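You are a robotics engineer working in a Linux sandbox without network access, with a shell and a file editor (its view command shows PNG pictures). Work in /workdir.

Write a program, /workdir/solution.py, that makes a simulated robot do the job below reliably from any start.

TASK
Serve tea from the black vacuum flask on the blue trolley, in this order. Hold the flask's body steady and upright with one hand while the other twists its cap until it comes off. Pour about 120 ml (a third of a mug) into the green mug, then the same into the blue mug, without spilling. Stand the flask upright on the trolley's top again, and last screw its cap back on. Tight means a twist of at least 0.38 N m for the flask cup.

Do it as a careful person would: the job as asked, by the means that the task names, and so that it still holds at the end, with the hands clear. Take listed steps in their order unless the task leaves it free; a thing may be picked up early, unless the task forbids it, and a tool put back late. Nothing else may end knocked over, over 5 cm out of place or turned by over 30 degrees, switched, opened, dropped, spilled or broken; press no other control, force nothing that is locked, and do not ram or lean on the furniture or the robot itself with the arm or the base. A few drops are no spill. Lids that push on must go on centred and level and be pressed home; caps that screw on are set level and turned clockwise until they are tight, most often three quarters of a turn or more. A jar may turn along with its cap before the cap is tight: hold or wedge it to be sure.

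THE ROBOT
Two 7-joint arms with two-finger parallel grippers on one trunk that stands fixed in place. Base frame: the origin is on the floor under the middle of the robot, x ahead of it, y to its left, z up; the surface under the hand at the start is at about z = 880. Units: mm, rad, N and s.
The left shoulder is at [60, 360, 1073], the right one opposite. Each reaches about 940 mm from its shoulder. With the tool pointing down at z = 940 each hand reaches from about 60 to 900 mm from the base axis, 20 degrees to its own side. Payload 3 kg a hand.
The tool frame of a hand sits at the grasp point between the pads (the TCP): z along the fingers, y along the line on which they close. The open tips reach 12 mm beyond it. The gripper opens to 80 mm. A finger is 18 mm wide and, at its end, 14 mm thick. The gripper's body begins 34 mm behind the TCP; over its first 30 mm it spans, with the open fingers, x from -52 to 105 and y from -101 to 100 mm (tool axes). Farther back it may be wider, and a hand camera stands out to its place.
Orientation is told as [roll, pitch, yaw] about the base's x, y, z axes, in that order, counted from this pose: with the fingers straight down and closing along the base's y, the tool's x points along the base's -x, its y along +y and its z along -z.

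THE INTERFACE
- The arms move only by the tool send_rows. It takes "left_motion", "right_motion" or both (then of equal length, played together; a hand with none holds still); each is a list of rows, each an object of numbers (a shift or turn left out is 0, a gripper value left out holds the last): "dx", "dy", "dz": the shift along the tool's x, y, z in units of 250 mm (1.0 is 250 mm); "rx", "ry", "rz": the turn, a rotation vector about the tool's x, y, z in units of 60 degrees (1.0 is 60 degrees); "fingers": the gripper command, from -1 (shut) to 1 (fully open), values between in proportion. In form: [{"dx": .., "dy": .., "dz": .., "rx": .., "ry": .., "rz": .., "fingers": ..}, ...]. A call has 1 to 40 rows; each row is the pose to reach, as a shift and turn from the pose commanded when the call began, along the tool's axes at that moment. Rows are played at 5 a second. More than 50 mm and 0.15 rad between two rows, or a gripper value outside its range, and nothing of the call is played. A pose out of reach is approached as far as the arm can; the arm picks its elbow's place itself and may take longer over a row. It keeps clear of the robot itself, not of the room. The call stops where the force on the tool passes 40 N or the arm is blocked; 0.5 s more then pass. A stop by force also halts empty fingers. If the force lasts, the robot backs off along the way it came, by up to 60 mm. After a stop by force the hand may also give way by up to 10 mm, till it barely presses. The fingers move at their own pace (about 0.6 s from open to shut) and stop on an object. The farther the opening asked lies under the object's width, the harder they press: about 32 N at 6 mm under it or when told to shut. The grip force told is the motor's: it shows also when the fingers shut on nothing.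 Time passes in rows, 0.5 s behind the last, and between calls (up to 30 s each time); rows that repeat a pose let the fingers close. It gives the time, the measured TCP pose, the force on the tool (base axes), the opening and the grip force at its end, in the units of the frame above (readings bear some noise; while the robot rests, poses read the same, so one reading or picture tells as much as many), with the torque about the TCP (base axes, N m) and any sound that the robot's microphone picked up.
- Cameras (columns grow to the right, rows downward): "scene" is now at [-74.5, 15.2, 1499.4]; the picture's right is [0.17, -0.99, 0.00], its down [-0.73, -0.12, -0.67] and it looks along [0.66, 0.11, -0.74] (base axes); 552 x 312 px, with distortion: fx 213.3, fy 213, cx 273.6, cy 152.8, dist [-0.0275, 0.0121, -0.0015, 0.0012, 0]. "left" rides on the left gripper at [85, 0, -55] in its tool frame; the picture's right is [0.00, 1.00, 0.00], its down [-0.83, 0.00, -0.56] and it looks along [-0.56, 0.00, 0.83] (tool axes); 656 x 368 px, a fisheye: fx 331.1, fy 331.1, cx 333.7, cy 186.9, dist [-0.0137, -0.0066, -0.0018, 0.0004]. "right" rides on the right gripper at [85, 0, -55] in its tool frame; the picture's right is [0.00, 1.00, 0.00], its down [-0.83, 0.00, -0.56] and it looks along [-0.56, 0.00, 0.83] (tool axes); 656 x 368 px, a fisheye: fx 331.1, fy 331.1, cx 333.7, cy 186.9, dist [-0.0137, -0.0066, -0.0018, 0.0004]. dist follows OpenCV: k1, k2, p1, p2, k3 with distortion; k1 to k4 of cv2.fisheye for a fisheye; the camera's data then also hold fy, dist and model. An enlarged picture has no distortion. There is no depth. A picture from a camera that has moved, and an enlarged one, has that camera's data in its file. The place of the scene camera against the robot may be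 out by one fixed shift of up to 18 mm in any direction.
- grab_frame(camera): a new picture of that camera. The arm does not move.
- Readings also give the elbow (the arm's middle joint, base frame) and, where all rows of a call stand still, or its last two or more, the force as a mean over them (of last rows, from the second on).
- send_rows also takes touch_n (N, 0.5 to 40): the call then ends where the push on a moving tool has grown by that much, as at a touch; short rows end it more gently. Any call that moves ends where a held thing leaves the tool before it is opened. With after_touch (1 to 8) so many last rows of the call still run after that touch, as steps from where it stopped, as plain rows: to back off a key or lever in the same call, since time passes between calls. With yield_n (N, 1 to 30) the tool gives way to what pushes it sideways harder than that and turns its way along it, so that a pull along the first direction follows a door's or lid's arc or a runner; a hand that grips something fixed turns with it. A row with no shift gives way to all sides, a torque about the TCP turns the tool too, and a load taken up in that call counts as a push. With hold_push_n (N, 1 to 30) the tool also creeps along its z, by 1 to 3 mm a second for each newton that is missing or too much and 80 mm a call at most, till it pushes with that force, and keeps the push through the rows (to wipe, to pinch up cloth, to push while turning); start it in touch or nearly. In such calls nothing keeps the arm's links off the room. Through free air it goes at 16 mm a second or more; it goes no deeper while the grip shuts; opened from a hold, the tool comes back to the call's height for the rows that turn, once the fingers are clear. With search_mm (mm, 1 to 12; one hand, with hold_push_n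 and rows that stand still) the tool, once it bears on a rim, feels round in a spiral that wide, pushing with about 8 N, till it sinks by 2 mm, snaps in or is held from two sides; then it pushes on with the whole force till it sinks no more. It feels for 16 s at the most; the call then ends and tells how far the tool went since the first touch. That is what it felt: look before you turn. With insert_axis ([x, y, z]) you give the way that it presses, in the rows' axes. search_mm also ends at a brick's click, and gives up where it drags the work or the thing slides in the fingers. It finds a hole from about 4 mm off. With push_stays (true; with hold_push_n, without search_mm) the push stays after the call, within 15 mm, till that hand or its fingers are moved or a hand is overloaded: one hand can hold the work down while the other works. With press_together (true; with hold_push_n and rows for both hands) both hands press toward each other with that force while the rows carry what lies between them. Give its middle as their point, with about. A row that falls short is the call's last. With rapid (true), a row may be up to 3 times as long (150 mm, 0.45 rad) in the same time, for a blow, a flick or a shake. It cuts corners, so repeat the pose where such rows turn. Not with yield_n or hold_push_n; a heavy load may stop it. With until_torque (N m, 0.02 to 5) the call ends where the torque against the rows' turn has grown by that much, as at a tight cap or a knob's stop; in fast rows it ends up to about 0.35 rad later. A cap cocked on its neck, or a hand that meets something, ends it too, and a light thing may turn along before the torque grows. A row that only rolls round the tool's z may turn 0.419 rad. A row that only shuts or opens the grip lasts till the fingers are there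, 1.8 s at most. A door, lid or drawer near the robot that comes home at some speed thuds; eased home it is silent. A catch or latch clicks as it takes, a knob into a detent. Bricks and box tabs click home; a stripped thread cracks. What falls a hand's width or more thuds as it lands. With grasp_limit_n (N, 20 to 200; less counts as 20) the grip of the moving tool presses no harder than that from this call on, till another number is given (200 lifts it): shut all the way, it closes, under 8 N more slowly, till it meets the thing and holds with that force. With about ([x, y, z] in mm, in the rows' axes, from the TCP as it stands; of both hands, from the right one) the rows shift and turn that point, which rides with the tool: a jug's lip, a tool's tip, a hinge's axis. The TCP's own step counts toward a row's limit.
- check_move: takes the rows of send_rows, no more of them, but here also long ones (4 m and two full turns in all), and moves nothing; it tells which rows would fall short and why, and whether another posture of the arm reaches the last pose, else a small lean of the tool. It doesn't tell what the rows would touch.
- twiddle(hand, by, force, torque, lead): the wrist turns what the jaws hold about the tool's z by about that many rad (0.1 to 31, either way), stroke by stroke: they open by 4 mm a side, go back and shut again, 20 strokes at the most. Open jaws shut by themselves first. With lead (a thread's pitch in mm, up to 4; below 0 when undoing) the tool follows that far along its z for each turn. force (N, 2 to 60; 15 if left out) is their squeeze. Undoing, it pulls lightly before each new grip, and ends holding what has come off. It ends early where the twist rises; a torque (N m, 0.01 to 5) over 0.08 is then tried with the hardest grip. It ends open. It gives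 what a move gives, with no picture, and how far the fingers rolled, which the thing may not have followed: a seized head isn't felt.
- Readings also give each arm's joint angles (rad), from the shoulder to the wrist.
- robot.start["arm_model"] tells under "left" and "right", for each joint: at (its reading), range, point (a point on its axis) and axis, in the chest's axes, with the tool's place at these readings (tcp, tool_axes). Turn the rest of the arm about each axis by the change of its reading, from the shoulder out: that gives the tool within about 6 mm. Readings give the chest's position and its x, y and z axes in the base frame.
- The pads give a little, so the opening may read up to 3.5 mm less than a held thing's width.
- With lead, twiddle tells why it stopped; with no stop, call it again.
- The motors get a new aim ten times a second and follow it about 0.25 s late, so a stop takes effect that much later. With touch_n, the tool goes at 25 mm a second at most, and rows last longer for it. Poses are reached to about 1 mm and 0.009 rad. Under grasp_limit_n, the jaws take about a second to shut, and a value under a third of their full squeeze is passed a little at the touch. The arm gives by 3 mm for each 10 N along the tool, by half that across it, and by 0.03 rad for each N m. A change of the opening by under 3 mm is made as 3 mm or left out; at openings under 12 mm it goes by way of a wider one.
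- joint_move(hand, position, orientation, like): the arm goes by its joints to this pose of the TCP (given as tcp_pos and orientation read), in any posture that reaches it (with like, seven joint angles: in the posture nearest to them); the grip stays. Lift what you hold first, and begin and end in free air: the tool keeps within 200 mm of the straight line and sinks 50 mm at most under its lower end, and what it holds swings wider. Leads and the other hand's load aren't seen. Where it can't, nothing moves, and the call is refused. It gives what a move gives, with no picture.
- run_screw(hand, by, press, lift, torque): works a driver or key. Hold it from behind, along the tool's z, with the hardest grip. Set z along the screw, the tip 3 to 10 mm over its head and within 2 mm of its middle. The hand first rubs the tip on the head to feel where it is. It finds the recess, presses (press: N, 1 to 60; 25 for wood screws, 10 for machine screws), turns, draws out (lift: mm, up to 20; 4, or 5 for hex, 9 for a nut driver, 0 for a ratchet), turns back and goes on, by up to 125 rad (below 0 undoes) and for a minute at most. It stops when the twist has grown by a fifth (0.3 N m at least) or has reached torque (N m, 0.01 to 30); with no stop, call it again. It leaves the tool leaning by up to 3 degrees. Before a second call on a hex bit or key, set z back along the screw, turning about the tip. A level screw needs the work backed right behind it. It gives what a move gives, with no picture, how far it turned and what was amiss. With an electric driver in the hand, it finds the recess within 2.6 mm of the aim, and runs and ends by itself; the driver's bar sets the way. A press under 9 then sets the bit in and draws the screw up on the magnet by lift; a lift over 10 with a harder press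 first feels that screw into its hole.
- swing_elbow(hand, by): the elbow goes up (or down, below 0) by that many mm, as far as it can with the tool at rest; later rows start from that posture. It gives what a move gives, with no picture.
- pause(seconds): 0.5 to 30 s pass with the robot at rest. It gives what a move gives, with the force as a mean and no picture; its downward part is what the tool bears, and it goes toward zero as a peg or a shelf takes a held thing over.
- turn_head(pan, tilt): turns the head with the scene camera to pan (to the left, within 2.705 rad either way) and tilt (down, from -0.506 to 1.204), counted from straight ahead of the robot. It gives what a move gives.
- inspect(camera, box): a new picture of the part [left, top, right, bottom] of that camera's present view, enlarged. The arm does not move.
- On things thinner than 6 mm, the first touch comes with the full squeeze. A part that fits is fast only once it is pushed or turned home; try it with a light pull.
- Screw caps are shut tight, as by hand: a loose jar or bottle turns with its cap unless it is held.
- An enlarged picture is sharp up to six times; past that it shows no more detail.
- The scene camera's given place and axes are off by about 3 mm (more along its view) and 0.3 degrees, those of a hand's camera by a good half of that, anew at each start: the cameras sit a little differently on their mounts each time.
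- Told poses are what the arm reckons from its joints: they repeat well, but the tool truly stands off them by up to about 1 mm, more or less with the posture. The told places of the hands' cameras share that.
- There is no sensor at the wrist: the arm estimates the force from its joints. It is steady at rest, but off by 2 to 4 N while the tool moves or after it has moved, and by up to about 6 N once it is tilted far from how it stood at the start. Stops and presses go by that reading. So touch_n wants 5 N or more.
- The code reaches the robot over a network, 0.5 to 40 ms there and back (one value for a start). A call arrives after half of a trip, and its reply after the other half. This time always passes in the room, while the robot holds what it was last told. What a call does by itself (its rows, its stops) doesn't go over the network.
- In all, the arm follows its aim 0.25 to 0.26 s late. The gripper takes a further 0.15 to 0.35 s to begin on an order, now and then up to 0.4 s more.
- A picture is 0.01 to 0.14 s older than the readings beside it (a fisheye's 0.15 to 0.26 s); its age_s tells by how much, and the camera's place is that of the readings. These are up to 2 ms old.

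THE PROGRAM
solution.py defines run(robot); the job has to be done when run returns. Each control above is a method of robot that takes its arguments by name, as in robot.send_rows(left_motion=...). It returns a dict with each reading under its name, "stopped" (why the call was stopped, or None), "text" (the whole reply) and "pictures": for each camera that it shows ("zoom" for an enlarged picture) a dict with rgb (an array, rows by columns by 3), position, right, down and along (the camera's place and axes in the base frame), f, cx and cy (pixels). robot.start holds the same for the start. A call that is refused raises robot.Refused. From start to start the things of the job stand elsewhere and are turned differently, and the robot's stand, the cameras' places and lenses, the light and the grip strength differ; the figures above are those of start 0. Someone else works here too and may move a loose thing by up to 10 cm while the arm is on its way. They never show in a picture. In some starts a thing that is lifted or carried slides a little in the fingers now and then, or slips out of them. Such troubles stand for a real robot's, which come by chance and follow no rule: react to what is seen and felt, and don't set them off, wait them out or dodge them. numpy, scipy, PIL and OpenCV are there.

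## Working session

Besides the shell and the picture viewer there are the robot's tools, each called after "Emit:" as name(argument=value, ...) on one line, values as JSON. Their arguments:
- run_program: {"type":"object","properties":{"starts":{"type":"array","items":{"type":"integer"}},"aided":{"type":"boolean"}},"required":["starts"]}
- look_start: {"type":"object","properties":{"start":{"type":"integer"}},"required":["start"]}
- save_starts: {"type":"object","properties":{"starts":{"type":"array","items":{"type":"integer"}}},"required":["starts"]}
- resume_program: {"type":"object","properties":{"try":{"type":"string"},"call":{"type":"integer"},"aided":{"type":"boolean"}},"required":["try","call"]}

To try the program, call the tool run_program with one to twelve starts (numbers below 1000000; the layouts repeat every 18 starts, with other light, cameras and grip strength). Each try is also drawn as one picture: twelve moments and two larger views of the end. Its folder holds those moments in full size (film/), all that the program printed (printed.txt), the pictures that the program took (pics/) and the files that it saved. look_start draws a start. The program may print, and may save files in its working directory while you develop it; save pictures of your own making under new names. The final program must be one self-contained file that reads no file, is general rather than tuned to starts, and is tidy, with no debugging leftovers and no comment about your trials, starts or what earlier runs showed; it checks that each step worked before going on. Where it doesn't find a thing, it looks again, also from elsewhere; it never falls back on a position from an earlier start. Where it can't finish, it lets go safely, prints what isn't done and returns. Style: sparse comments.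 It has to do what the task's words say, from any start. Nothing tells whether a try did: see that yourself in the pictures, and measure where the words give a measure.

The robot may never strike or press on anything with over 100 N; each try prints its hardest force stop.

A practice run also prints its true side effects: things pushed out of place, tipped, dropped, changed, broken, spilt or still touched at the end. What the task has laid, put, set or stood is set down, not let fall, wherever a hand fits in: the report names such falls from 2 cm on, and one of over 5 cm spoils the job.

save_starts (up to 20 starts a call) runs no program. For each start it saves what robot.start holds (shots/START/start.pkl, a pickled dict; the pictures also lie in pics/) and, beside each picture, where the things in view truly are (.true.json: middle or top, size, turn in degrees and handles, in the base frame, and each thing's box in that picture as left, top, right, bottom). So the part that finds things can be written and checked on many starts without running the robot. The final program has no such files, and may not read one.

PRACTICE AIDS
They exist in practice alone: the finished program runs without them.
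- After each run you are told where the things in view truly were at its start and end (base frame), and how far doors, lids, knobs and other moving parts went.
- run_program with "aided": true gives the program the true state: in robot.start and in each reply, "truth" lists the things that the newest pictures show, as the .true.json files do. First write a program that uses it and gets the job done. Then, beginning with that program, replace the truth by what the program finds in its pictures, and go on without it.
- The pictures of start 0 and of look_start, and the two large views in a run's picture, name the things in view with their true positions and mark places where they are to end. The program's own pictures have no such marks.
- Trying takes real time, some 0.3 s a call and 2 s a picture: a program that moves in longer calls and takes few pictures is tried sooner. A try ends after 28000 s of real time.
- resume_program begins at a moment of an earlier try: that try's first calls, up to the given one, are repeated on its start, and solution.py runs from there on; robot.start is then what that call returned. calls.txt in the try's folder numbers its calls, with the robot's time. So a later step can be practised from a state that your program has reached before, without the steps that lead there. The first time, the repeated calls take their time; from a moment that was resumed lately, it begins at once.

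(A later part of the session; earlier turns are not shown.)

```bash
cd /workdir; sed -n 1,400p dev/src/d_job.py
```

```text
# The robot

class Unfinished(Exception):
    pass


def as_row(base, pose):
    shift, turn = base[1].T @ (pose[0] - base[0]) / 250, rotvec(base[1].T @ pose[1]) / np.radians(60)
    return dict(zip(("dx", "dy", "dz", "rx", "ry", "rz"), map(float, (*shift, *turn))))


class Body:
    def __init__(self, robot):
        self.robot, self.now, self.mounts = robot, robot.start, {}
        self.arms = {hand: Arm(robot.start, hand) for hand in ("left", "right")}
        for hand in self.arms:
            self.calibrated(hand, robot.start["pictures"][hand])

    def call(self, name, **args):
        reply = getattr(self.robot, name)(**args)
        if "left_tcp_pos" in reply:
            self.now = reply
        return reply

    def read(self, hand, key):
        return np.array(self.now[f"{hand}_{key}"], float)

    def joints(self, hand):
        return self.read(hand, "joint angles")

    def pose(self, hand):
        turn = Rotation.from_euler("xyz", self.read(hand, "orientation"))
        return self.read(hand, "tcp_pos"), turn.as_matrix() @ HOME_AXES

    def holds(self, hand):
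        return 60 < self.read(hand, "opening") < 77

    def calibrated(self, camera, picture):
        pic = {**picture, **{k: np.array(picture[k], float) for k in ("position", "right", "down", "along")}}
        if camera in self.arms:
            tool, opening = self.pose(camera), self.read(camera, "opening")
            if self.mounts.get(camera) is None and opening > 78:
                self.mounts[camera] = mount_shift({**pic, "position": placed(CAMERA, tool)}, tool, opening)
            if self.mounts.get(camera) is not None:
                pic["position"] = placed(CAMERA + self.mounts[camera], tool)
        return pic

    def grab(self, camera):
        return self.calibrated(camera, self.call("grab_frame", camera=camera)["pictures"][camera])

    def look(self, camera):
        self.call("pause", seconds=0.5)
        return self.grab(camera)

    def zoom(self, camera, box):
        return self.calibrated(camera, self.call("inspect", camera=camera, box=box)["pictures"]["zoom"])

    def send(self, hand, rows, **args):
        stopped = self.call("send_rows", **{f"{hand}_motion": rows}, **args)["stopped"]
        if stopped and "left the tool" in stopped:
            self.call("pause", seconds=1)
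        return stopped

    def play(self, hand, poses, **args):
        """Moves through the poses; returns why it was stopped, or None."""
        poses = steps(self.pose(hand), poses[0], 45, 0.13) + poses[1:]
        for k in range(0, len(poses), 40):
            base = self.pose(hand)
            stopped = self.send(hand, [as_row(base, p) for p in poses[k:k + 40]], **args)
            if stopped:
                return stopped
        return None

    def go(self, hand, pose, mm=40.0, rad=0.12, within=4.0):
        for _ in range(3):
            stopped = self.play(hand, steps(self.pose(hand), pose, mm, rad))
            if stopped or close(self.pose(hand), pose, within, within / 100 + 0.003):
                break
        if not close(self.pose(hand), pose, max(within, 4), max(within, 4) / 100):
            raise Unfinished(f"the {hand} hand was held up ({stopped or 'out of reach'})")

    def feel(self, hand, pose, newtons):
        """Moves slowly to the pose; True where it touches something on the way."""
        return bool(self.play(hand, steps(self.pose(hand), pose, 4, 0.04), touch_n=newtons))

    def grip(self, hand, shut):
        self.send(hand, [{"fingers": -1 if shut else 1}] * 2)

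    def roll(self, wrist, step=0.38, rise=0.0, **args):
        """Turns the left hand about its own axis until its last joint reads the given angle."""
        turn = (self.joints("left")[6] - wrist) / np.radians(60)
        n = int(np.clip(np.ceil(abs(turn) * np.radians(60) / step), 1, 40))
        return self.send("left", [{"rz": turn * k / n, "dz": -rise / 250 * k / n} for k in range(1, n + 1)], **args)


# The job

class TeaService(Body):
    def __init__(self, robot):
        super().__init__(robot)
        self.trolley = self.lookout = self.home = None
        self.hold, self.steepest = Hold(), 0.0
        self.flask_lifted = self.in_corner = self.cap_loose = False

    def flask(self):
        return self.hold.flask(self.pose("right"))

    def tilt(self):
        return float(np.degrees(np.arccos(self.flask()[1][2, 2])))

    def right_side(self):
        """The right arm and the flask as obstacles to the left arm."""
        return self.hold.balls(self.arms["right"], self.joints("right"))

    def planner(self, hand):
        return self.arms[hand], self.joints(hand), self.trolley

    def cap_way_from(self, start):
        return partial(cap_way, self.trolley, self.flask()[0][:2], start)

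    def cap_in_reach(self, xy, _=None):
        seat, arm = cap_pose(self.trolley, xy), self.arms["left"]
        return arm.margin(arm.trace(self.joints("left"), [raised(seat, 100), raised(seat, 50), seat])) > 0.3

    def suits_flask(self, xy, obstacles):
        """Whether the left hand can work the cap, and fetch it, with the flask stood at a place."""
        cap, way = self.trolley.things.get("cap"), partial(cap_way, self.trolley, xy, None)
        return self.cap_in_reach(xy) and (cap is None or leaves_room(self.trolley, cap, obstacles)
                                          and plan_cap_grip(*self.planner("left"), cap, way, obstacles, 4) is not None)

    def park_left(self):
        self.go("left", self.lookout, within=60)

    def left_view(self, xy, distances, obstacles, dislike, tried):
        """A view of a place on the top for the left camera, if possible from a side not tried yet; or None."""
        def cost(bearing, eye):
            return dislike(bearing, eye) + 3 * sum(abs(bearing - b) < 0.5 for b in tried)
        return plan_view(*self.planner("left"), self.pose("left"), xy, distances, obstacles, cost)

    def look_from(self, view, tried):
        if view:
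            tried.append(view[0])
            self.play("left", steps(self.pose("left"), view[1], 40, 0.12))
        return self.look("left")

    def look_round(self, xy, tried):
        """A picture of a place on the top, past the right arm."""
        target, obstacles = self.trolley.point(xy, 60)[None], self.right_side()

        def hidden(_, eye):
            return max(0.0, 45 - sight_gap(eye, target, obstacles)[0]) / 20
        return self.look_from(self.left_view(xy, [450, 510], obstacles, hidden, tried), tried)

    def view_of_pour(self, pour, path, tried=()):
        def off_side(bearing, _):
            aside = abs(wrapped(bearing - pour.bearing - np.pi))
            return 0.6 * abs(aside - 0.7) + 2 * (aside > 1.8)
        obstacles = np.vstack([self.hold.balls(self.arms["right"], q) for q in path[6:]])
        return self.left_view(pour.mug, [360, 420, 480], obstacles, off_side, tried)

    # Finding things

    def find_trolley(self):
        for pan in (0.0, 0.5, -0.5):
            self.call("turn_head", pan=pan, tilt=0.72)
            found = trolley_in(self.look("scene"), 600 * heading(pan) + ROUGH_TOP * UP, 600)
            if found:
                break
        else:
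            raise Unfinished("the trolley is not in sight")
        trolley = self.trolley = Trolley(*found)
        self.lookout = view_pose(trolley.point(trolley.centre - [45, 0], 40), -np.pi / 2, 540, 1.08, 0.47)
        self.go("right", (trolley.point(trolley.centre - [80, 320], 450), self.pose("right")[1]), within=30)
        self.park_left()
        pic = self.look("left")
        trolley.centre, trolley.turn = trolley_in(pic, trolley.point(trolley.centre), 400) or found
        rims = [fit_rim(self.zoom("left", box_round(pic, rim, 65)), rim) for rim in self.note_mugs(pic).values()]
        heights = [rim[2] - RIM_H for rim, share in rims if share > 0.7]
        trolley.top = np.mean(heights or [trolley.top])

    def last_seen(self, name):
        return self.trolley.things.get(name, self.trolley.centre)

    def note_mugs(self, pic):
        seen = mugs_in(pic, self.trolley.point(self.trolley.centre, RIM_H), 310)
        seen = {colour: rim for colour, rim in seen.items() if self.trolley.overhang(rim[:2]) < 15}
        self.trolley.things.update({colour: rim[:2] for colour, rim in seen.items()})
        return seen

    def in_sight(self, pic, places):
        """At which of the places on the top a cap would show, past the mugs, the flask and the right arm."""
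        trolley = self.trolley
        middles = np.c_[places, np.full(len(places), trolley.top + CAP_R)]
        balls = np.vstack([self.right_side(), *(np.r_[trolley.point(trolley.things[c], 45), 48] for c in COLOURS)])
        return (sight_gap(pic["position"], middles, balls) > 0) & inside(pic, project(pic, middles))

    def cap_seen_at(self, pic, guess):
        seen = cap_in(self.zoom("left", box_round(pic, guess, 90)), guess, self.trolley.top)
        if seen is None or not self.in_sight(pic, [seen[0][:2]]).all():
            return False
        self.trolley.things["cap"], self.trolley.cap_axis = seen[0][:2], seen[1]
        return True

    def note_cap(self, pic):
        """Looks closely at the cap's last place and, where that is empty, at the likeliest others; True if seen."""
        trolley = self.trolley
        if "cap" in trolley.things:
            if not self.in_sight(pic, [trolley.things["cap"]]).all():
                return False
            if self.cap_seen_at(pic, trolley.point(trolley.things["cap"], CAP_R)):
                return True
        places = trolley.places(trolley.centre, 5, 10)
        guesses = cap_guesses(pic, places[self.in_sight(pic, places)], trolley.top)
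        return any(self.cap_seen_at(pic, guess) for guess in guesses)

    def note_things(self):
        pic = self.look("left")
        seen = set(self.note_mugs(pic))
        return seen | {"cap"} if self.cap_loose and not self.holds("left") and self.note_cap(pic) else seen

    def moved_since(self, before):
        return any(apart(xy, before.get(name, np.inf)) > 10 for name, xy in self.trolley.things.items())

    def find_things(self):
        """Looks over the top from the lookout, and from elsewhere for a mug that is not seen; returns what is seen."""
        seen, tried = self.note_things(), {colour: [] for colour in COLOURS}
        for colour in COLOURS * 3:
            if colour not in seen:
                seen |= set(self.note_mugs(self.look_round(self.last_seen(colour), tried[colour])))
        if any(tried.values()):
            self.park_left()
        if not all(colour in self.trolley.things for colour in COLOURS):
            raise Unfinished("a mug is not in sight")
        return seen

    def find_cap(self):
        """Looks for the cap from the lookout, then from elsewhere; True where it is seen."""
        self.leave_top()
        self.park_left()
        seen, tried = "cap" in self.note_things(), []
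        for near in (self.last_seen("cap"), self.trolley.centre) * 2:
            if not seen:
                seen = self.note_cap(self.look_round(near, tried))
                self.park_left()
        return seen

    def find_flask(self, by_hand, tried):
        trolley = self.trolley
        if by_hand:
            pic = self.look_round(trolley.centre, tried)
            self.park_left()
        else:
            pic = self.zoom("scene", box_round(self.look("scene"), trolley.point(trolley.centre, 80), 380))
        places = trolley.places(trolley.centre, 4, -15)
        return flask_from_above(pic, np.c_[places, np.full(len(places), trolley.top)])

    # Taking, carrying and standing the flask

    def take_flask(self):
        foot, tried = None, []
        for attempt in range(8):
            if foot is None:
                foot = self.find_flask(attempt % 2, tried)
            if foot is not None:
                foot = self.reach_for_flask(foot)
            if self.holds("right"):
                self.home = self.flask()[0][:2]
                return
        raise Unfinished("the flask was not found or could not be gripped")

    def reach_for_flask(self, foot):
        """Tries to grip the flask from the side; returns where it was last seen, or None."""
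        trolley, arm, things = self.trolley, self.arms["right"], dict(self.trolley.things)
        plan = plan_grasp(arm, trolley, foot[:2])
        if plan is None:
            return None
        azimuth, standoff = plan
        tool = Hold().tool(upright(foot[:2], trolley.top, azimuth))
        room, entry = min(10, hand_gap(trolley, tool, standoff) - 5), backed(tool, standoff)
        posture = arm.trace(SIDE_POSTURE, [entry, raised(entry, 150), raised(entry, 290)])
        self.call("joint_move", hand="right", position=list(raised(entry, 290)[0]),
                  orientation=[0, -np.pi / 2, azimuth], like=list(SIDE_POSTURE if posture is None else posture[-1]))
        self.go("right", raised(entry, 150), mm=30)
        self.note_things()
        if not self.moved_since(things):
            self.go("right", entry, mm=25)
            for distance, leeway in ((75, 45), (9, 15)):
                expected, foot = foot, flask_ahead(self.look("right"), foot, 140)
                if foot is None or apart(foot, expected) > leeway:
                    break
                tool = Hold().tool(upright(foot[:2], trolley.top, azimuth))
                if hand_gap(trolley, tool, standoff) < room:
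                    break
                self.go("right", backed(tool, max(distance, 55)), mm=25, within=1.0)
            else:
                if not self.feel("right", backed(tool, 9), 9) and self.close_on_flask():
                    return foot
                self.grip("right", False)
                self.go("right", backed(tool, 55), mm=10)
            self.go("right", entry, mm=25)
        self.go("right", raised(entry, 290))
        return foot

    def close_on_flask(self):
        """Centres the open right hand on the standing flask and grips it."""
        pic, tool = self.look("right"), self.pose("right")
        seen = flask_in_hand(pic, tool, 3.0)
        if seen is None:
            return False
        point, axis = seen
        self.hold = Hold()
        standing = upright(placed(point - 48 * axis, tool)[:2], self.trolley.top, bearing_of(tool[1][:, 2]))
        self.go("right", self.hold.tool(standing), mm=5, rad=0.04, within=0.8)
        self.grip("right", True)
        return self.holds("right")

    def check_hold(self):
        """Notes how the flask sits in the fingers; False where that is not seen."""
        seen = flask_in_hand(self.grab("right"), self.pose("right"), 0.7)
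        if not self.holds("right"):
            raise Unfinished("the flask has left the hand")
        if seen:
            depth, lean = seen[0][2], np.arcsin(seen[1][2])
            if abs(depth - self.hold.depth) > 1.5 or abs(lean - self.hold.lean) > 0.03:
                self.hold = Hold(self.hold.height, depth, lean)
        return seen is not None

    def move_flask(self, poses):
        return self.play("right", [self.hold.tool(f) for f in poses])

    def carry(self, poses):
        """Moves the flask a little at a time. Where it sinks, it is stood, gripped anew and False is returned."""
        self.flask_lifted = True
        loads = [-self.read("right", "wrist_force")[2]]
        for k in range(0, len(poses), 2):
            self.check_hold()
            stopped = self.move_flask(poses[k:k + 2])
            loads.append(-self.read("right", "wrist_force")[2])
            if stopped or loads[-1] < max(loads[-4:]) - 6.5:
                self.hold = self.hold.slid(np.clip(self.flask()[0][2] - self.trolley.top, 0, CLEARANCE))
                self.stand_nearby()
                return False
        if not close(self.flask(), poses[-1], 12, 0.08):
            raise Unfinished("the right arm could not follow its path")
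        return True

    def way_to_stand(self, near, *tests):
        """A place for the flask that passes the first of the tests that any place passes, and the way there."""
        self.check_hold()
        for suits in tests:
            spot = plan_stand(*self.planner("right"), self.hold, self.flask(), near, suits)
            if spot:
                return spot, flask_way(self.trolley, self.hold, self.flask(), raised(spot, CLEARANCE))
        raise Unfinished("there is no free place for the flask")

    def put_down(self, spot):
        """Lowers the flask until the top bears it, lets it settle and grips it again."""
        self.check_hold()
        self.go("right", self.hold.tool(raised(spot, CLEARANCE)), mm=6, rad=0.04, within=1.5)
        p, R = self.pose("right")
        lowest, before = (self.trolley.point(p[:2], GRIP_H - 7), R), np.inf
        while before - self.pose("right")[0][2] > 3:
            before = self.pose("right")[0][2]
            if not self.feel("right", lowest, 6) and before == p[2]:
                raise Unfinished("the flask did not meet the top")
        self.flask_lifted = False
        self.grip("right", False)
        if not self.close_on_flask():
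            raise Unfinished("the flask could not be gripped again")

    def stand_nearby(self):
        spot, way = self.way_to_stand(self.flask()[0][:2], lambda *_: True)
        self.move_flask(way)
        self.put_down(spot)

    def stand_flask(self):
        """Stands the flask near its old place, where the left hand can work the cap."""
        for _ in range(6):
            self.find_things()
            things = dict(self.trolley.things)
            spot, way = self.way_to_stand(self.home, self.suits_flask, self.cap_in_reach)
            if self.carry(way):
                self.note_things()
                if not self.moved_since(things):
                    return self.put_down(spot)
        raise Unfinished("the flask could not be carried to a free place")

    def make_room(self):
        """Stands the flask in the near right corner, out of the left hand's way; False where that is done already."""
        if self.in_corner:
            return False
        self.in_corner = True
        self.leave_top()
        self.park_left()
        self.home = placed(np.r_[55 - MAT_HALF, 0], upright(self.trolley.centre, 0, self.trolley.turn))[:2]
        self.stand_flask()
        return True
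```

```bash
cd /workdir; sed -n 400,780p dev/src/d_job.py
```

```text
    # The cap

    def over_cap(self, seat, height):
        """The left hand's pose at a height over the cap's seat, turned as it is now."""
        return seat[0] + height * UP, down_axes(bearing_of(self.pose("left")[1][:, 0]))

    def grip_on_neck(self, seat, height):
        """Opens the fingers, brings them round the cap on the neck and shuts them; True where the cap is there."""
        if self.read("left", "opening") < 78:
            self.grip("left", False)
        if self.feel("left", self.over_cap(seat, height), 10):
            self.send("left", [{"dz": -6 / 250}])
        self.grip("left", True)
        return self.holds("left")

    def carry_cap(self, way):
        """Moves the cap along a way; False where it has slipped out."""
        self.trolley.things.pop("cap", None)
        self.play("left", through([self.pose("left"), *way], 20, 0.12))
        if self.holds("left") and not close(self.pose("left"), way[-1], 10, 0.1):
            raise Unfinished("the left hand was held up")
        return self.holds("left")

    def lift_cap(self, rest, height):
        """Lifts the gripped cap off its rest. Where it slides in the fingers it is put back and False is returned."""
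        self.play("left", steps(self.pose("left"), self.over_cap(rest, height), 8, 0.05))
        low = cap_hangs_low(self.look("left"), self.pose("left"))
        if low and self.holds("left"):
            self.feel("left", self.over_cap(rest, 0), 6)
        return self.holds("left") and not low

    def open_flask(self):
        self.find_trolley()
        self.find_things()
        self.take_flask()
        if not self.cap_in_reach(self.home):
            self.stand_flask()
        place = self.place_for_cap() or self.make_room() and self.place_for_cap()
        seat = cap_pose(self.trolley, self.flask()[0][:2])
        self.go("left", raised(seat, OVER_NECK))
        self.go("left", raised(seat, 48), within=1.5)
        if self.feel("left", seat, 10):
            raise Unfinished("the fingers do not pass the cap")
        self.twist_off(seat)
        for _ in range(3):
            if place and self.holds("left"):
                self.lower_cap(place, None)
            if self.holds("left") or self.find_cap() or not self.cap_from_neck():
                break
        self.park_left()

    def twist_off(self, seat):
        """Unscrews the cap, with open fingers round it to begin with, and lifts it clear of the neck."""
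        for stroke in range(8):
            self.roll(WRIST_CLOCKWISE)
            if not self.grip_on_neck(seat, 3 if stroke else 0):
                raise Unfinished("the cap is not between the fingers")
            self.roll(WRIST_CLOCKWISE + 0.3, step=0.05)
            self.roll(WRIST_ANTICLOCKWISE, step=0.3, rise=2.4, until_torque=0.5)
            if not self.holds("right"):
                raise Unfinished("the flask has left the hand")
            before = self.pose("left")[0][2]
            self.send("left", [{"dz": -2.5 / 250}, {"dz": -5 / 250}])
            if self.pose("left")[0][2] - before > 3:
                return self.lift_off_neck(seat)
            self.send("left", [{"dz": 5 / 250}])
            self.grip("left", False)
        raise Unfinished("the cap does not come off")

    def lift_off_neck(self, seat):
        """Lifts the loose cap; where it slips it is taken again, unless it has fallen off the flask."""
        self.cap_loose = True
        for _ in range(4):
            if self.lift_cap(seat, OVER_NECK):
                break
            if not self.grip_on_neck(seat, 4):
                self.grip("left", False)
                self.go("left", self.over_cap(seat, OVER_NECK), mm=15)
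                break
        else:
            self.cap_loose = False
            raise Unfinished("the cap keeps slipping")
        self.roll(WRIST_MIDDLE)

    def cap_from_neck(self):
        """Feels whether the cap has dropped back onto the neck, and if so lifts it off."""
        seat = cap_pose(self.trolley, self.flask()[0][:2])
        self.go("left", raised(seat, OVER_NECK))
        self.lift_off_neck(seat)
        return self.holds("left")

    def place_for_cap(self):
        swept = swept_in_serving(*self.planner("right"), self.hold, self.flask(), self.view_of_pour)
        place = plan_cap_place(*self.planner("left"), self.flask()[0][:2], self.cap_way_from(None),
                               self.right_side(), swept)
        return place and cap_grip(self.trolley, *place)

    def lower_cap(self, place, start):
        """Carries the cap to a place on the top and opens the fingers; False where it has slipped out on the way."""
        there = self.carry_cap(self.cap_way_from(start)(place))
        if there:
            self.feel("left", raised(place, -6), 6)
            self.trolley.things["cap"] = place[0][:2]
        self.grip("left", False)
        return there

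    def leave_top(self):
        """Opens the left hand and lifts it over the flask's height."""
        if self.read("left", "opening") < 78:
            self.grip("left", False)
        p, R = self.pose("left")
        if p[2] < self.trolley.top + 280:
            self.go("left", (np.r_[p[:2], max(p[2] + 45, self.trolley.top + 150)], R), mm=12, within=40)
            self.go("left", aloft(self.trolley, (p, R)), within=40)

    def azimuth_for_cap(self):
        xy, axis = self.trolley.things["cap"], self.trolley.cap_axis
        azimuths = wrapped(bearing_of(axis) + np.array([0, np.pi])) if lies(axis) else WRIST_AZIMUTHS
        way = self.cap_way_from(None) if axis[2] > 0.5 else lambda _: []
        return plan_cap_grip(*self.planner("left"), xy, way, self.right_side(), 0, azimuths)

    def hover_over_cap(self, must_see):
        """Looks at the cap from close above until it is as expected; returns the azimuth for its grip, or None."""
        trolley = self.trolley
        for _ in range(3):
            xy, axis, azimuth = trolley.things["cap"], trolley.cap_axis, self.azimuth_for_cap()
            if azimuth is None:
                break
            grip = cap_grip(trolley, xy, azimuth)
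            self.leave_top()
            self.go("left", aloft(trolley, grip))
            self.go("left", raised(grip, 115), mm=30)
            if not self.cap_seen_at(self.look("left"), trolley.point(xy, CAP_R)) and must_see:
                break
            if apart(trolley.things["cap"], xy) < 12 and abs(axis @ trolley.cap_axis) > 0.95:
                return bearing_of(trolley.cap_axis * (trolley.cap_axis @ heading(azimuth))) if lies(axis) else azimuth
        return None

    def pick_cap(self, must_see):
        """Grips the cap where it stands or lies; returns the grip, or None."""
        azimuth = self.hover_over_cap(must_see)
        if azimuth is None:
            return None
        grip = cap_grip(self.trolley, self.trolley.things["cap"], azimuth, lies(self.trolley.cap_axis))
        self.go("left", raised(grip, 48), mm=20, within=1.5)
        if self.feel("left", grip, 10):
            return None
        self.grip("left", True)
        return grip if self.holds("left") else None

    def tip_cap(self, grip):
        """Gives the fallen cap a quarter turn: at a free place it is taken aslant, leant over and let go."""
        trolley, axis = self.trolley, self.trolley.cap_axis
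        place = plan_cap_place(*self.planner("left"), grip[0][:2], self.cap_way_from(grip), self.right_side(),
                               slants=SLANTS)
        if place is None:
            return False
        slants = SLANTS if axis @ grip[1][:, 0] > 0 else SLANTS[::-1]
        rest, take, leave = (cap_grip(trolley, *place, lies(axis), slant) for slant in (0, *slants))
        if self.lower_cap(rest, grip):
            self.go("left", backed(rest, 12), mm=8)
            self.go("left", backed(take, 12), mm=8, rad=0.08)
            self.feel("left", take, 8)
            self.grip("left", True)
            over = trolley.point(place[0], 85)
            if self.carry_cap([(over, take[1]), (over, leave[1])]):
                self.feel("left", (over - 35 * UP, leave[1]), 6)
            self.grip("left", False)
            self.go("left", backed(self.pose("left"), 45), mm=10)
            self.go("left", raised(rest, 115), mm=20)
        return True

    def fetch_cap(self):
        """Brings the cap from the top to over the flask's neck; one that has fallen over is first set right."""
        for attempt in range(10):
            seen = self.find_cap()
            if not seen and self.cap_from_neck():
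                return
            in_reach = seen and self.azimuth_for_cap() is not None
            grip = in_reach and self.pick_cap(attempt < 2)
            if grip and self.trolley.cap_axis[2] > 0.5:
                if self.carry_cap(self.cap_way_from(None)(grip)[::-1]):
                    return
            elif (not in_reach or grip and not self.tip_cap(grip)) and not self.make_room():
                break
        raise Unfinished("the cap was not found or could not be gripped")

    def seat_cap(self, seat, aside):
        """Lowers the held cap over the neck, feeling round where it bears on the lip; True where it sits level."""
        def held_over(height):
            return self.holds("left") and self.pose("left")[0][2] > seat[0][2] + height
        aim, lip = (seat[0] + aside, seat[1]), FLASK_H - CAPPED_H + CAP_H - 8
        if not self.carry_cap([self.over_cap(aim, OVER_NECK)]):
            return False
        self.roll(WRIST_ANTICLOCKWISE)
        self.play("left", [self.over_cap(aim, OVER_NECK - 2)])
        self.feel("left", self.over_cap(aim, -8), 12)
        if held_over(lip):
            self.send("left", [{}] * 5, hold_push_n=8, search_mm=7)
        # A cap that has slid in the fingers keeps the hand high; only a fresh grip tells how deep it sits.
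        if not held_over(lip) and self.grip_on_neck(seat, 4) and not held_over(16):
            return True
        self.lift_off_neck(seat)
        return False

    def twist(self):
        return (self.read("left", "wrist_torque")[2] - self.read("right", "wrist_torque")[2]) / 2

    def twist_on(self, seat):
        """Turns the seated cap clockwise until it is tight; False where it binds too early to be on its thread."""
        turned, slack = 0.0, self.twist()
        for _ in range(6):
            before, hardest = self.joints("left")[6], 0.0
            if self.roll(WRIST_CLOCKWISE, step=0.105, hold_push_n=5, until_torque=0.3):
                for _ in range(15):
                    self.send("left", [{"rz": 0.04}] * 2)
                    hardest = max(hardest, self.twist() - slack)
                    if hardest > 0.58:
                        break
            turned += before - self.joints("left")[6]
            if hardest > (0.58 if turned < 2 * np.pi else 0.46):
                print(f"Cap: turned {np.degrees(turned):.0f} degrees, up to {hardest:.2f} N m")
                return turned > 1.5 * np.pi
            self.grip("left", False)
            self.roll(WRIST_ANTICLOCKWISE)
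            slack = self.twist()
            if not self.grip_on_neck(seat, 1):
                break
        raise Unfinished("the cap does not get tight")

    def close_flask(self):
        for aside in [np.zeros(3), *circle(0, 4, full_turn(3))] * 2:
            if not self.holds("left"):
                self.fetch_cap()
            seat = cap_pose(self.trolley, self.flask()[0][:2])
            if self.seat_cap(seat, aside):
                self.cap_loose = False
                if self.twist_on(seat):
                    return
                self.grip("left", False)
                self.twist_off(seat)
        raise Unfinished("the cap does not go on level")

    # Pouring

    def fill(self, colour):
        tried = []
        for _ in range(8):
            if colour not in self.find_things():
                raise Unfinished("the mug is not in sight")
            self.check_hold()
            if self.hold.depth > GRIP_DEPTH + 2.5:
                self.stand_nearby()
            things = dict(self.trolley.things)
            plan = plan_pour(*self.planner("right"), self.hold, self.flask(), things[colour], self.view_of_pour)
            if plan is None:
                raise Unfinished("the mug is out of reach")
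            pour, path = plan
            if not self.carry(flask_way(self.trolley, self.hold, self.flask(), pour.at(0))):
                continue
            self.note_things()
            if self.moved_since(things) or not self.carry(pour.between(0, FIRST_TILT, 3.6)):
                continue
            pic, amount = self.look_from(self.view_of_pour(pour, path, tried), tried), None
            if colour in self.note_mugs(pic) and not self.moved_since(things):
                amount = self.pour_portion(pour, pic, self.trolley.things[colour])
            self.park_left()
            self.carry(pour.between(FIRST_TILT, 0, 3.6))
            if amount is not None:
                print(f"The {colour} mug: {amount:.0f} ml")
                if abs(amount - PORTION) > 25:
                    raise Unfinished("the amount is not right")
                return
        raise Unfinished("the flask could not be brought over the mug")

    def aim_lip(self, pour, rim, pic):
        """The pour set right for how the flask now sits in the hand."""
        slide = flask_slide(pic, self.flask()) if self.check_hold() else None
        if slide is not None and abs(slide) > 6:
            self.hold = self.hold.slid(-0.6 * slide)
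        return Pour(self.trolley, self.hold, rim[:2], pour.bearing, pour.hand_side)

    def pour_portion(self, pour, pic, mug):
        """Pours from the first tilt and back to it; returns what is in the mug, or None where it was lost from view."""
        box = box_round(pic, self.trolley.point(mug, 75), 85)
        pic = self.zoom("left", box)
        rim, share = fit_rim(pic, self.trolley.point(mug, RIM_H))
        amount = tea_in(pic, rim, self.flask()) if share > 0.6 else None
        for _ in range(3):
            if amount is None or amount > PORTION - 14 or self.steepest == LAST_TILT:
                break
            pour = self.let_run(pour, rim, box, amount)
            self.move_flask(pour.between(self.tilt(), max(FIRST_TILT, self.tilt() - 12), 4))
            self.call("pause", seconds=1)
            self.check_hold()
            amount = tea_in(self.zoom("left", box), rim, self.flask())
        self.move_flask(pour.between(self.tilt(), FIRST_TILT, 3))
        return amount

    def let_run(self, pour, rim, box, amount):
        """Tilts on until the mug has nearly its portion; returns the pour as last aimed."""
        tilt, then, step, running = self.tilt(), self.now["t"] - 1, 0.0, False
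        while tilt < LAST_TILT:
            pic = self.zoom("left", box)
            seen = tea_in(pic, rim, self.flask())
            if seen is None:
                break
            rate = max(0.0, seen - amount) / max(0.3, self.now["t"] - then)
            amount, then, running = max(amount, seen), self.now["t"], running or rate > 0
            if amount + 0.35 * rate > PORTION - 12:
                break
            if rate < 3:
                before = self.tilt()
                pour = self.aim_lip(pour, rim, pic)
                tilt += self.tilt() - before
            dry_step = float(np.clip((max(74, self.steepest - 4) - tilt) / 2, 1, 4))
            step = stream_step(amount, rate, step) if running else dry_step
            tilt = min(LAST_TILT, tilt + step)
            self.steepest = max(self.steepest, tilt)
            if self.move_flask([pour.at(tilt)]):
                break
        return pour

    # The end

    def clear_left(self):
        if self.cap_loose and self.holds("left"):
            place = self.place_for_cap()
            if place is None:
                raise Unfinished("there is no free place for the cap")
            self.go("left", (np.r_[self.pose("left")[0][:2], self.trolley.top + 305], self.pose("left")[1]), mm=15)
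            self.lower_cap(place, None)
        if self.lookout:
            self.leave_top()
            self.park_left()

    def clear_right(self):
        if self.flask_lifted and self.holds("right"):
            self.stand_nearby()
        if self.holds("right"):
            foot = self.flask()[0]
            self.grip("right", False)
            self.go("right", backed(self.pose("right"), 85), mm=8)
            pic = self.look("right")
            self.go("right", raised(backed(self.pose("right"), 70), 150), mm=25, within=80)
            if not self.cap_loose and flask_ahead(pic, foot, 40) is None:
                raise Unfinished("the flask is not seen standing with its cap on")


def stream_step(amount, rate, last_step):
    """Degrees to tilt further to keep up a thin stream; near the end each step is given time to show."""
    if amount > PORTION - 35 and last_step > 0.25:
        return 0.0
    wanted = np.clip((PORTION - amount) / 4, 6, 14)
    return float(np.clip((wanted - rate) / 16 + wanted / 30, 0, 1))


def run(robot):
    job = TeaService(robot)
    left_undone = ["take the cap off", *(f"pour into the {colour} mug" for colour in COLOURS), "stand the flask",
                   "screw the cap on", "take the right hand away", "take the left hand away"]

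    def done(step, action, *args):
        try:
            action(*args)
        except (Unfinished, robot.Refused, np.linalg.LinAlgError) as why:
            print(f"Could not {step}: {why}")
            return False
        left_undone.remove(step)
        return True

    if done("take the cap off", job.open_flask):
        all(done(f"pour into the {colour} mug", job.fill, colour) for colour in COLOURS)
        if done("stand the flask", job.stand_flask):
            done("screw the cap on", job.close_flask)
    done("take the left hand away", job.clear_left)
    done("take the right hand away", job.clear_right)
    print("Not done: " + "; ".join(left_undone) if left_undone else "Tea is served.")
```

```bash
cd /workdir; cat dev/src/c_plan.py
```

```text
# Models and plans

HAND_SKIN = np.vstack([
    lattice([-10, 10], [-54, 54], [12]), lattice([-10, 10], [-68, 68], [-24]),
    lattice([-32, 32], [-75, -38, 0, 38, 75], [-34, -66, -100]), lattice([-24, 24], [-101, 101], [-34, -66, -100]),
    lattice([-52], [-30, 30], [-40, -90]), lattice([65, 105], [-26, 26], [-34, -80]),
    rings([(48, -120), (52, -160), (55, -200), (55, -240), (55, -280)], 8)])
HAND_BALLS = np.array([[0, -65, -65, 50], [0, 0, -70, 55], [0, 65, -65, 50], [82, 0, -58, 38], [0, -45, -8, 28],
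                       [0, 45, -8, 28], [0, 0, 8, 48], [0, 0, -140, 55], [0, 0, -220, 65]], float)
# A chair frame hangs from the hoist, sloping up toward the trolley's left edge; placed from the middle of the top.
SLUNG_FRAME = np.array([[x, 400 + s, 700 - s] for x, s in lattice(around(225, 45), np.arange(0, 400, 50))])
CAP_SKIN = np.vstack([HAND_SKIN, rings([(CAP_R, 54)], 12)])  # With room for a cap that slides in the fingers.
FLASK_SKIN = rings([(FLASK_R, h) for h in np.linspace(0, SHOULDER_H, 7)]
                   + [(NECK_R, h) for h in np.linspace(205, FLASK_H, 3)], 16)


class Arm:
    def __init__(self, start, hand):
        model, chest = start["arm_model"][hand], np.array(start["chest position"])
        self.zero = np.array(model["at"])
        self.low, self.high = np.array(model["range"]).T
        self.low[3] = 0.45  # The elbow is at full stretch here, well before its stop.
        self.points, self.axes = np.array(model["point"]) + chest, unit(np.array(model["axis"]))
        self.mirror = 1 if hand == "right" else -1
        self.tcp = np.array(model["tcp"]) + chest
        self.tool = Rotation.from_matrix(np.array(model["tool_axes"]).T).as_matrix()

    def forward(self, q):
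        R, t = np.eye(3), np.zeros(3)
        points, axes = np.empty((7, 3)), np.empty((7, 3))
        for i in range(7):
            points[i], axes[i] = R @ self.points[i] + t, R @ self.axes[i]
            R = R @ spin(self.axes[i], q[i] - self.zero[i])
            t = points[i] - R @ self.points[i]
        return (R @ self.tcp + t, R @ self.tool), points, axes

    def solve(self, pose, q, rounds):
        mid, half = (self.low + self.high) / 2, (self.high - self.low) / 2
        for n in range(rounds):
            (p, R), points, axes = self.forward(q)
            error = np.r_[(pose[0] - p) / 300, rotvec(pose[1] @ R.T)]
            if np.linalg.norm(error) < 2e-3 and n > 1:
                return q
            J = np.vstack([np.cross(axes, p - points).T / 300, axes.T])
            inverse = J.T @ np.linalg.inv(J @ J.T + 1e-3 * np.eye(6))
            relief = -0.15 * ((q - mid) / half) ** 5 * (n < rounds // 3)
            dq = inverse @ error + relief - inverse @ (J @ relief)
            q = np.clip(q + dq * min(1, 0.4 / (np.abs(dq).max() + 1e-9)), self.low, self.high)
        return None

    def trace(self, q, poses):
        """Joint angles along the poses, or None where the arm cannot follow them."""
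        path = []
        for pose in poses:
            q = self.solve(pose, q, 14 if path else 40)
            if q is None:
                return None
            path.append(q)

    def margin(self, path):
        return -1.0 if path is None else float(np.minimum(path - self.low, self.high - path).min())

    def balls(self, q):
        """The hand, the forearm and the plate on its side as rows of middle and radius."""
        tool, joints, axes = self.forward(q)
        plate = joints[5] + self.mirror * (72 * axes[5] - np.outer([0, 65, 130], axes[4]))
        middles = np.vstack([placed(HAND_BALLS[:, :3], tool), np.linspace(joints[3], joints[5], 6), plate])
        return np.c_[middles, np.r_[HAND_BALLS[:, 3], [75] * 6, 62, 56, 48]]


def ball_gap(a, b):
    return float((np.linalg.norm(a[:, None, :3] - b[:, :3], axis=2) - a[:, None, 3] - b[:, 3]).min())


def sight_gap(eye, points, balls):
    """How far the lines from the eye to the points pass from the balls."""
    rays = points - eye
    along = np.clip((balls[:, :3] - eye) @ rays.T / (rays * rays).sum(1), 0, 1)
    return (np.linalg.norm(eye + along[..., None] * rays - balls[:, None, :3], axis=2) - balls[:, 3:]).min(0)


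class Trolley:
    def __init__(self, centre, turn):
        self.centre, self.turn, self.top = centre, turn, ROUGH_TOP
        self.things, self.cap_axis = {}, UP

    def point(self, xy, height=0.0):
        return np.r_[xy, self.top + height]

    def overhang(self, xy):
        return (np.abs((xy - self.centre) @ spin(UP, self.turn)[:2, :2]) - MAT_HALF).max(-1)

    def places(self, near, step, inset):
        """Places on the top, nearest first."""
        places = near + lattice(around(800, step), around(800, step))
        places = places[self.overhang(places) < -inset]
        return places[np.argsort(np.linalg.norm(places - near, axis=1))]

    def overhead(self):
        middles = placed(SLUNG_FRAME, upright(self.centre, self.top, self.turn))
        return np.c_[middles, np.full(len(middles), 50)]

    def with_flask(self, xy):
        """The top as the cap meets it."""
        other = copy(self)
        other.things = {"flask": xy, **{colour: self.things[colour] for colour in COLOURS}}
        return other

    def posts(self, but=None):
        """The things on the top as cylinders; a mug's handle may be turned any way."""
        return [(xy, r, self.top + h) for name, xy in self.things.items() if name != but for r, h in POSTS[name]]

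    def gap(self, points, but=None):
        return min(np.maximum(np.linalg.norm(points[:, :2] - xy, axis=1) - r, points[:, 2] - z).min()
                   for xy, r, z in self.posts(but))

    def rise(self, points, over):
        """How far the points have to go up to pass that far over the top and the things on it."""
        floor = np.full(len(points), self.top)
        for xy, r, z in self.posts():
            near = np.linalg.norm(points[:, :2] - xy, axis=1) < r + 12
            floor[near] = np.maximum(floor[near], z)
        return float((floor + over - points[:, 2]).max())


class Hold:
    """How the flask sits in the right hand: the height of the grip, its axis's depth and lean in the pads."""

    def __init__(self, height=GRIP_H, depth=GRIP_DEPTH, lean=0.0):
        self.height, self.depth, self.lean = height, depth, lean
        self.axes = spin([0, 1, 0], lean) @ side_axes(0).T
        self.foot = depth * UP - height * self.axes[:, 2]

    def slid(self, mm):
        return Hold(self.height + mm, self.depth, self.lean)

    def flask(self, tool):
        return placed(self.foot, tool), tool[1] @ self.axes

    def tool(self, flask):
        R = flask[1] @ self.axes.T
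        return flask[0] - R @ self.foot, R

    def skin(self, flask):
        return np.vstack([placed(FLASK_SKIN, flask), placed(HAND_SKIN, self.tool(flask))])

    def balls(self, arm, q):
        middles = placed(np.outer([25, 70, 115, 160, 220], UP), self.flask(arm.forward(q)[0]))
        return np.vstack([arm.balls(q), np.c_[middles, [45, 45, 45, 45, 32]]])


class Pour:
    """Flask poses that bring the lip over a mug as the flask tilts (degrees) toward a bearing."""

    def __init__(self, trolley, hold, mug, bearing, hand_side):
        self.mug, self.bearing, self.hand_side = mug, bearing, hand_side
        self.lip = trolley.point(mug, MUG_H + 18) - 8 * heading(bearing)
        self.tilts = np.linspace(FIRST_TILT, LAST_TILT, 10)
        self.lifts = np.array([max(0.0, trolley.rise(hold.skin(self.lowest(t)), 13)) for t in self.tilts])
        foot = self.at(FIRST_TILT)[0]
        self.early = np.linspace(0, FIRST_TILT, 6)
        self.feet = np.array([foot + UP * trolley.rise(hold.skin((foot, self.axes(t))), CLEARANCE)
                              for t in self.early[:-1]] + [foot])

    def axes(self, tilt):
        return spin(np.cross(UP, heading(self.bearing)), np.radians(tilt)) @ spin(UP, self.bearing + self.hand_side)

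    def lowest(self, tilt):
        R = self.axes(tilt)
        return self.lip - R @ (FLASK_H * UP + NECK_R * heading(-self.hand_side)), R

    def at(self, tilt):
        if tilt < FIRST_TILT:
            return np.array([np.interp(tilt, self.early, c) for c in self.feet.T]), self.axes(tilt)
        return raised(self.lowest(tilt), np.interp(tilt, self.tilts, self.lifts))

    def between(self, a, b, step):
        return [self.at(t) for t in np.linspace(a, b, 1 + max(1, int(np.ceil(abs(b - a) / step))))[1:]]


def low_way(trolley, skin, a, b, slope):
    """Poses over the line from a to b, as low as the things on the top allow."""
    way = [a] + steps(a, b, 12, 0.05)
    need = np.array([max(0.0, trolley.rise(skin(pose), CLEARANCE)) for pose in way])
    index = np.arange(len(way))
    return [raised(pose, (need - slope * np.maximum(0, np.abs(index - k) - 1)).max()) for k, pose in enumerate(way)]


def flask_way(trolley, hold, a, b):
    return through([a, *low_way(trolley, hold.skin, a, b, 8), b], 16, 0.06)


def cap_way(trolley, flask, start, grip):
    """The left hand's way with the cap to over a grip on the top: from another grip, or with None from the neck."""
    start = start or (np.r_[flask, grip[0][2]], grip[1])
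    return low_way(trolley.with_flask(flask), lambda tool: placed(CAP_SKIN, tool), start, grip, 70)


def backed(tool, mm):
    return tool[0] - mm * tool[1][:, 2], tool[1]


def hand_gap(trolley, tool, standoff):
    return trolley.gap(np.vstack([placed(HAND_SKIN, backed(tool, d)) for d in np.linspace(0, standoff, 8)]))


def plan_grasp(arm, trolley, xy):
    """The side from which to take the flask, and from how far off; or None."""
    options = []
    for azimuth, standoff in lattice(np.radians(np.arange(30, 156, 5)), [210, 140, 75]):
        tool = Hold().tool(upright(xy, trolley.top, azimuth))
        gap = hand_gap(trolley, tool, standoff)
        if gap > -15:
            margin = arm.margin(arm.trace(SIDE_POSTURE, [backed(tool, d) for d in np.linspace(standoff, 0, 4)]))
            score = min(gap, 25) / 12 + 3 * min(margin, 0.45) + standoff / 200 - 0.4 * abs(azimuth - np.pi / 2)
            options += [(score, azimuth, standoff)] * (margin > 0.05)
    return max(options)[1:] if options else None


def cap_pose(trolley, xy):
    return trolley.point(xy, CAPPED_H - CAP_DEPTH), down_axes(np.radians(30))


def plan_stand(arm, q, trolley, hold, here, near, suits):
    """An upright flask pose on the top, as near to a place as the other things and the arm allow; or None."""
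    places = trolley.places(near, 20, 55)
    options = lattice(np.arange(len(places)), np.radians(np.arange(50, 141, 10)))
    index, azimuths = options[:, 0].astype(int), options[:, 1]
    costs = (np.linalg.norm(places - near, axis=1)[index] / 100 + 0.4 * np.abs(azimuths - np.pi / 2)
             + 0.3 * np.abs(azimuths - bearing_of(here[1][:, 0])))
    unsuited = set()
    for k in np.argsort(costs):
        spot = upright(places[index[k]], trolley.top, azimuths[k])
        tool = Hold().tool(spot)
        if index[k] in unsuited or trolley.gap(placed(FLASK_SKIN, spot)) < 25 or hand_gap(trolley, tool, 90) < 15:
            continue
        path = arm.trace(q, steps(hold.tool(here), tool, 60, 0.25) + [backed(tool, 90)])
        if arm.margin(path) > 0.08:
            if suits(spot[0][:2], Hold().balls(arm, path[-2])):
                return spot
            unsuited.add(index[k])
    return None


def plan_pour(arm, q, trolley, hold, here, mug, in_view):
    """The lowest pour that the arm follows with ease and that can be watched, and its joint angles; or None."""
    options = []
    for bearing, hand_side in np.radians(lattice(np.arange(-20, 181, 10), np.arange(-60, 76, 15))):
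        if 40 < np.degrees(bearing + hand_side) < 165:
            pour = Pour(trolley, hold, mug, bearing, hand_side)
            cost = (pour.lifts[4:8].mean() / 25 + (pour.feet[:, 2].max() - trolley.top) / 150
                    + max(0.0, trolley.overhang(pour.feet[0, :2]) + 30) / 100 + 0.15 * abs(abs(hand_side) - 0.7)
                    + apart(pour.feet[0], here[0]) / 2000)
            options.append((cost, pour))
    lowest, best = np.inf, None
    for cost, pour in sorted(options, key=lambda option: option[0]):
        if cost > lowest:
            break
        way, tilting = flask_way(trolley, hold, here, pour.at(0)), pour.between(0, LAST_TILT, 8)
        path = arm.trace(q, [hold.tool(f) for f in way[::-4][::-1] + tilting])
        if path is not None:
            lift = max(foot[2] for foot, _ in way) - pour.feet[0, 2]
            cost += (lift / 200 + 6 * max(0.0, 0.4 - arm.margin(path[-len(tilting):]))
                     + 3 * max(0.0, 0.2 - arm.margin(path)))
            path = path[-len(tilting) - 1:]
            if cost < lowest and in_view(pour, path):
                lowest, best = cost, (pour, path)
    return best


def swept_in_serving(arm, q, trolley, hold, stand, in_view):
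    """Points that the flask and the right hand will pass low over the top."""
    poses = [stand]
    for colour in COLOURS:
        plan = plan_pour(arm, q, trolley, hold, poses[-1], trolley.things[colour], in_view)
        if plan:
            pour, q = plan[0], plan[1][0]
            poses += flask_way(trolley, hold, poses[-1], pour.at(0)) + pour.between(LAST_TILT, 0, 8)
    poses += flask_way(trolley, hold, poses[-1], stand)
    points = np.vstack([hold.skin(f) for f in poses])
    return points[points[:, 2] < trolley.top + CAP_H + CLEARANCE]


def aloft(trolley, pose):
    """A pose of the empty left hand that passes over the flask, a little nearer to its shoulder."""
    return trolley.point(pose[0][:2] + [-60, 35], 305), pose[1]


def leaves_room(trolley, cap, obstacles):
    return ball_gap(np.r_[trolley.point(cap, 130), 85][None], obstacles) > 0


def cap_grip(trolley, xy, azimuth, lying=False, slant=0.0):
    """The left hand's pose round the cap on the top, leaning toward its camera's side by the slant."""
    side = np.sign(slant) * heading(azimuth)
    if lying:
        offset = 21 * side + (CAP_R + 7) * UP
    else:
        offset = 8 * side + (CAP_H - (10 if slant else CAP_DEPTH)) * UP
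    return trolley.point(xy) + offset, spin(np.cross(UP, heading(azimuth)), slant) @ down_axes(azimuth)


def plan_cap_grip(arm, q, trolley, xy, way, obstacles, room, azimuths=WRIST_AZIMUTHS, slants=()):
    """The best azimuth for the left hand at a place on the top and on the cap's way to it; or None."""
    highest, best, obstacles = -np.inf, None, np.vstack([obstacles, trolley.overhead()])
    for azimuth in azimuths:
        grip = cap_grip(trolley, xy, azimuth)
        leaning = [cap_grip(trolley, xy, azimuth, True, slant) for slant in slants]
        gap = trolley.gap(np.vstack([placed(HAND_SKIN, pose) for pose in (grip, *leaning)]), but="cap")
        if gap > room:
            path = arm.trace(q, [aloft(trolley, grip), raised(grip, 115), *leaning, grip, *way(grip)[:5:-2]])
            if arm.margin(path) > 0.1 + room / 100:
                gap = min(gap, ball_gap(np.vstack([arm.balls(j) for j in path]), obstacles))
                score = min(gap, 50) / 25 + 3 * min(arm.margin(path), 0.5) - 0.2 * abs(wrapped(azimuth - 1))
                if gap > room and score > highest:
                    highest, best = score, azimuth
    return best


def plan_cap_place(arm, q, trolley, near, way, obstacles, shunned=None, slants=()):
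    """A place and an azimuth for the cap near a point: clear of the edges, the mugs and the shunned ones; or None."""
    places = trolley.places(near, 20, 50)
    distances = np.linalg.norm(places - near, axis=1)
    line = np.linspace(near + (places - near) * 130 / np.maximum(distances, 130)[:, None], places, 10)
    off_mugs = KDTree([trolley.things[colour] for colour in COLOURS]).query(line)[0].min(0)
    costs = distances / 2 + 2 * np.maximum(0, 120 + trolley.overhang(line).max(0)) + 4 * np.maximum(0, 120 - off_mugs)
    if shunned is not None:
        costs += 8 * np.maximum(0, 70 - KDTree(shunned[:, :2]).query(places)[0])
    order = np.argsort(costs)
    for xy in places[order[off_mugs[order] > 70]]:
        if leaves_room(trolley, xy, obstacles) and trolley.gap(trolley.point(xy)[None], but="cap") > CAP_RIM_R + 10:
            azimuth = plan_cap_grip(arm, q, trolley, xy, way, obstacles, 12, slants=slants)
            if azimuth is not None:
                return xy, azimuth
    return None


def view_pose(target, bearing, distance, slope=np.radians(58), off_axis=np.radians(17)):
    """Tool pose whose camera sees the target clear of the fingers."""
    h = heading(bearing)
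    R = spin(np.cross(UP, h), slope + off_axis - np.pi / 2) @ down_axes(bearing + np.pi)
    return target - distance * (h * np.cos(slope) - UP * np.sin(slope)) - R @ CAMERA, R


def plan_view(arm, q, trolley, here, xy, distances, obstacles, dislike):
    """The bearing and pose from which the left camera best sees a place, clear of the obstacles; or None."""
    highest, best, obstacles = -np.inf, None, np.vstack([obstacles, trolley.overhead()])
    for bearing, distance in lattice(np.radians(np.arange(-150, 51, 10)), distances):
        pose = view_pose(trolley.point(xy, 60), bearing, distance)
        score = -dislike(bearing, placed(CAMERA, pose)) - distance / 400
        path = arm.trace(q, steps(here, pose, 70, 0.3)) if score + 4 > highest else None
        if path is not None:
            gap = ball_gap(np.vstack([arm.balls(j) for j in path]), obstacles)
            score += min(gap, 60) / 25 + 4 * min(arm.margin(path), 0.4)
            if gap > 5 and score > highest:
                highest, best = score, (bearing, pose)
    return best
```

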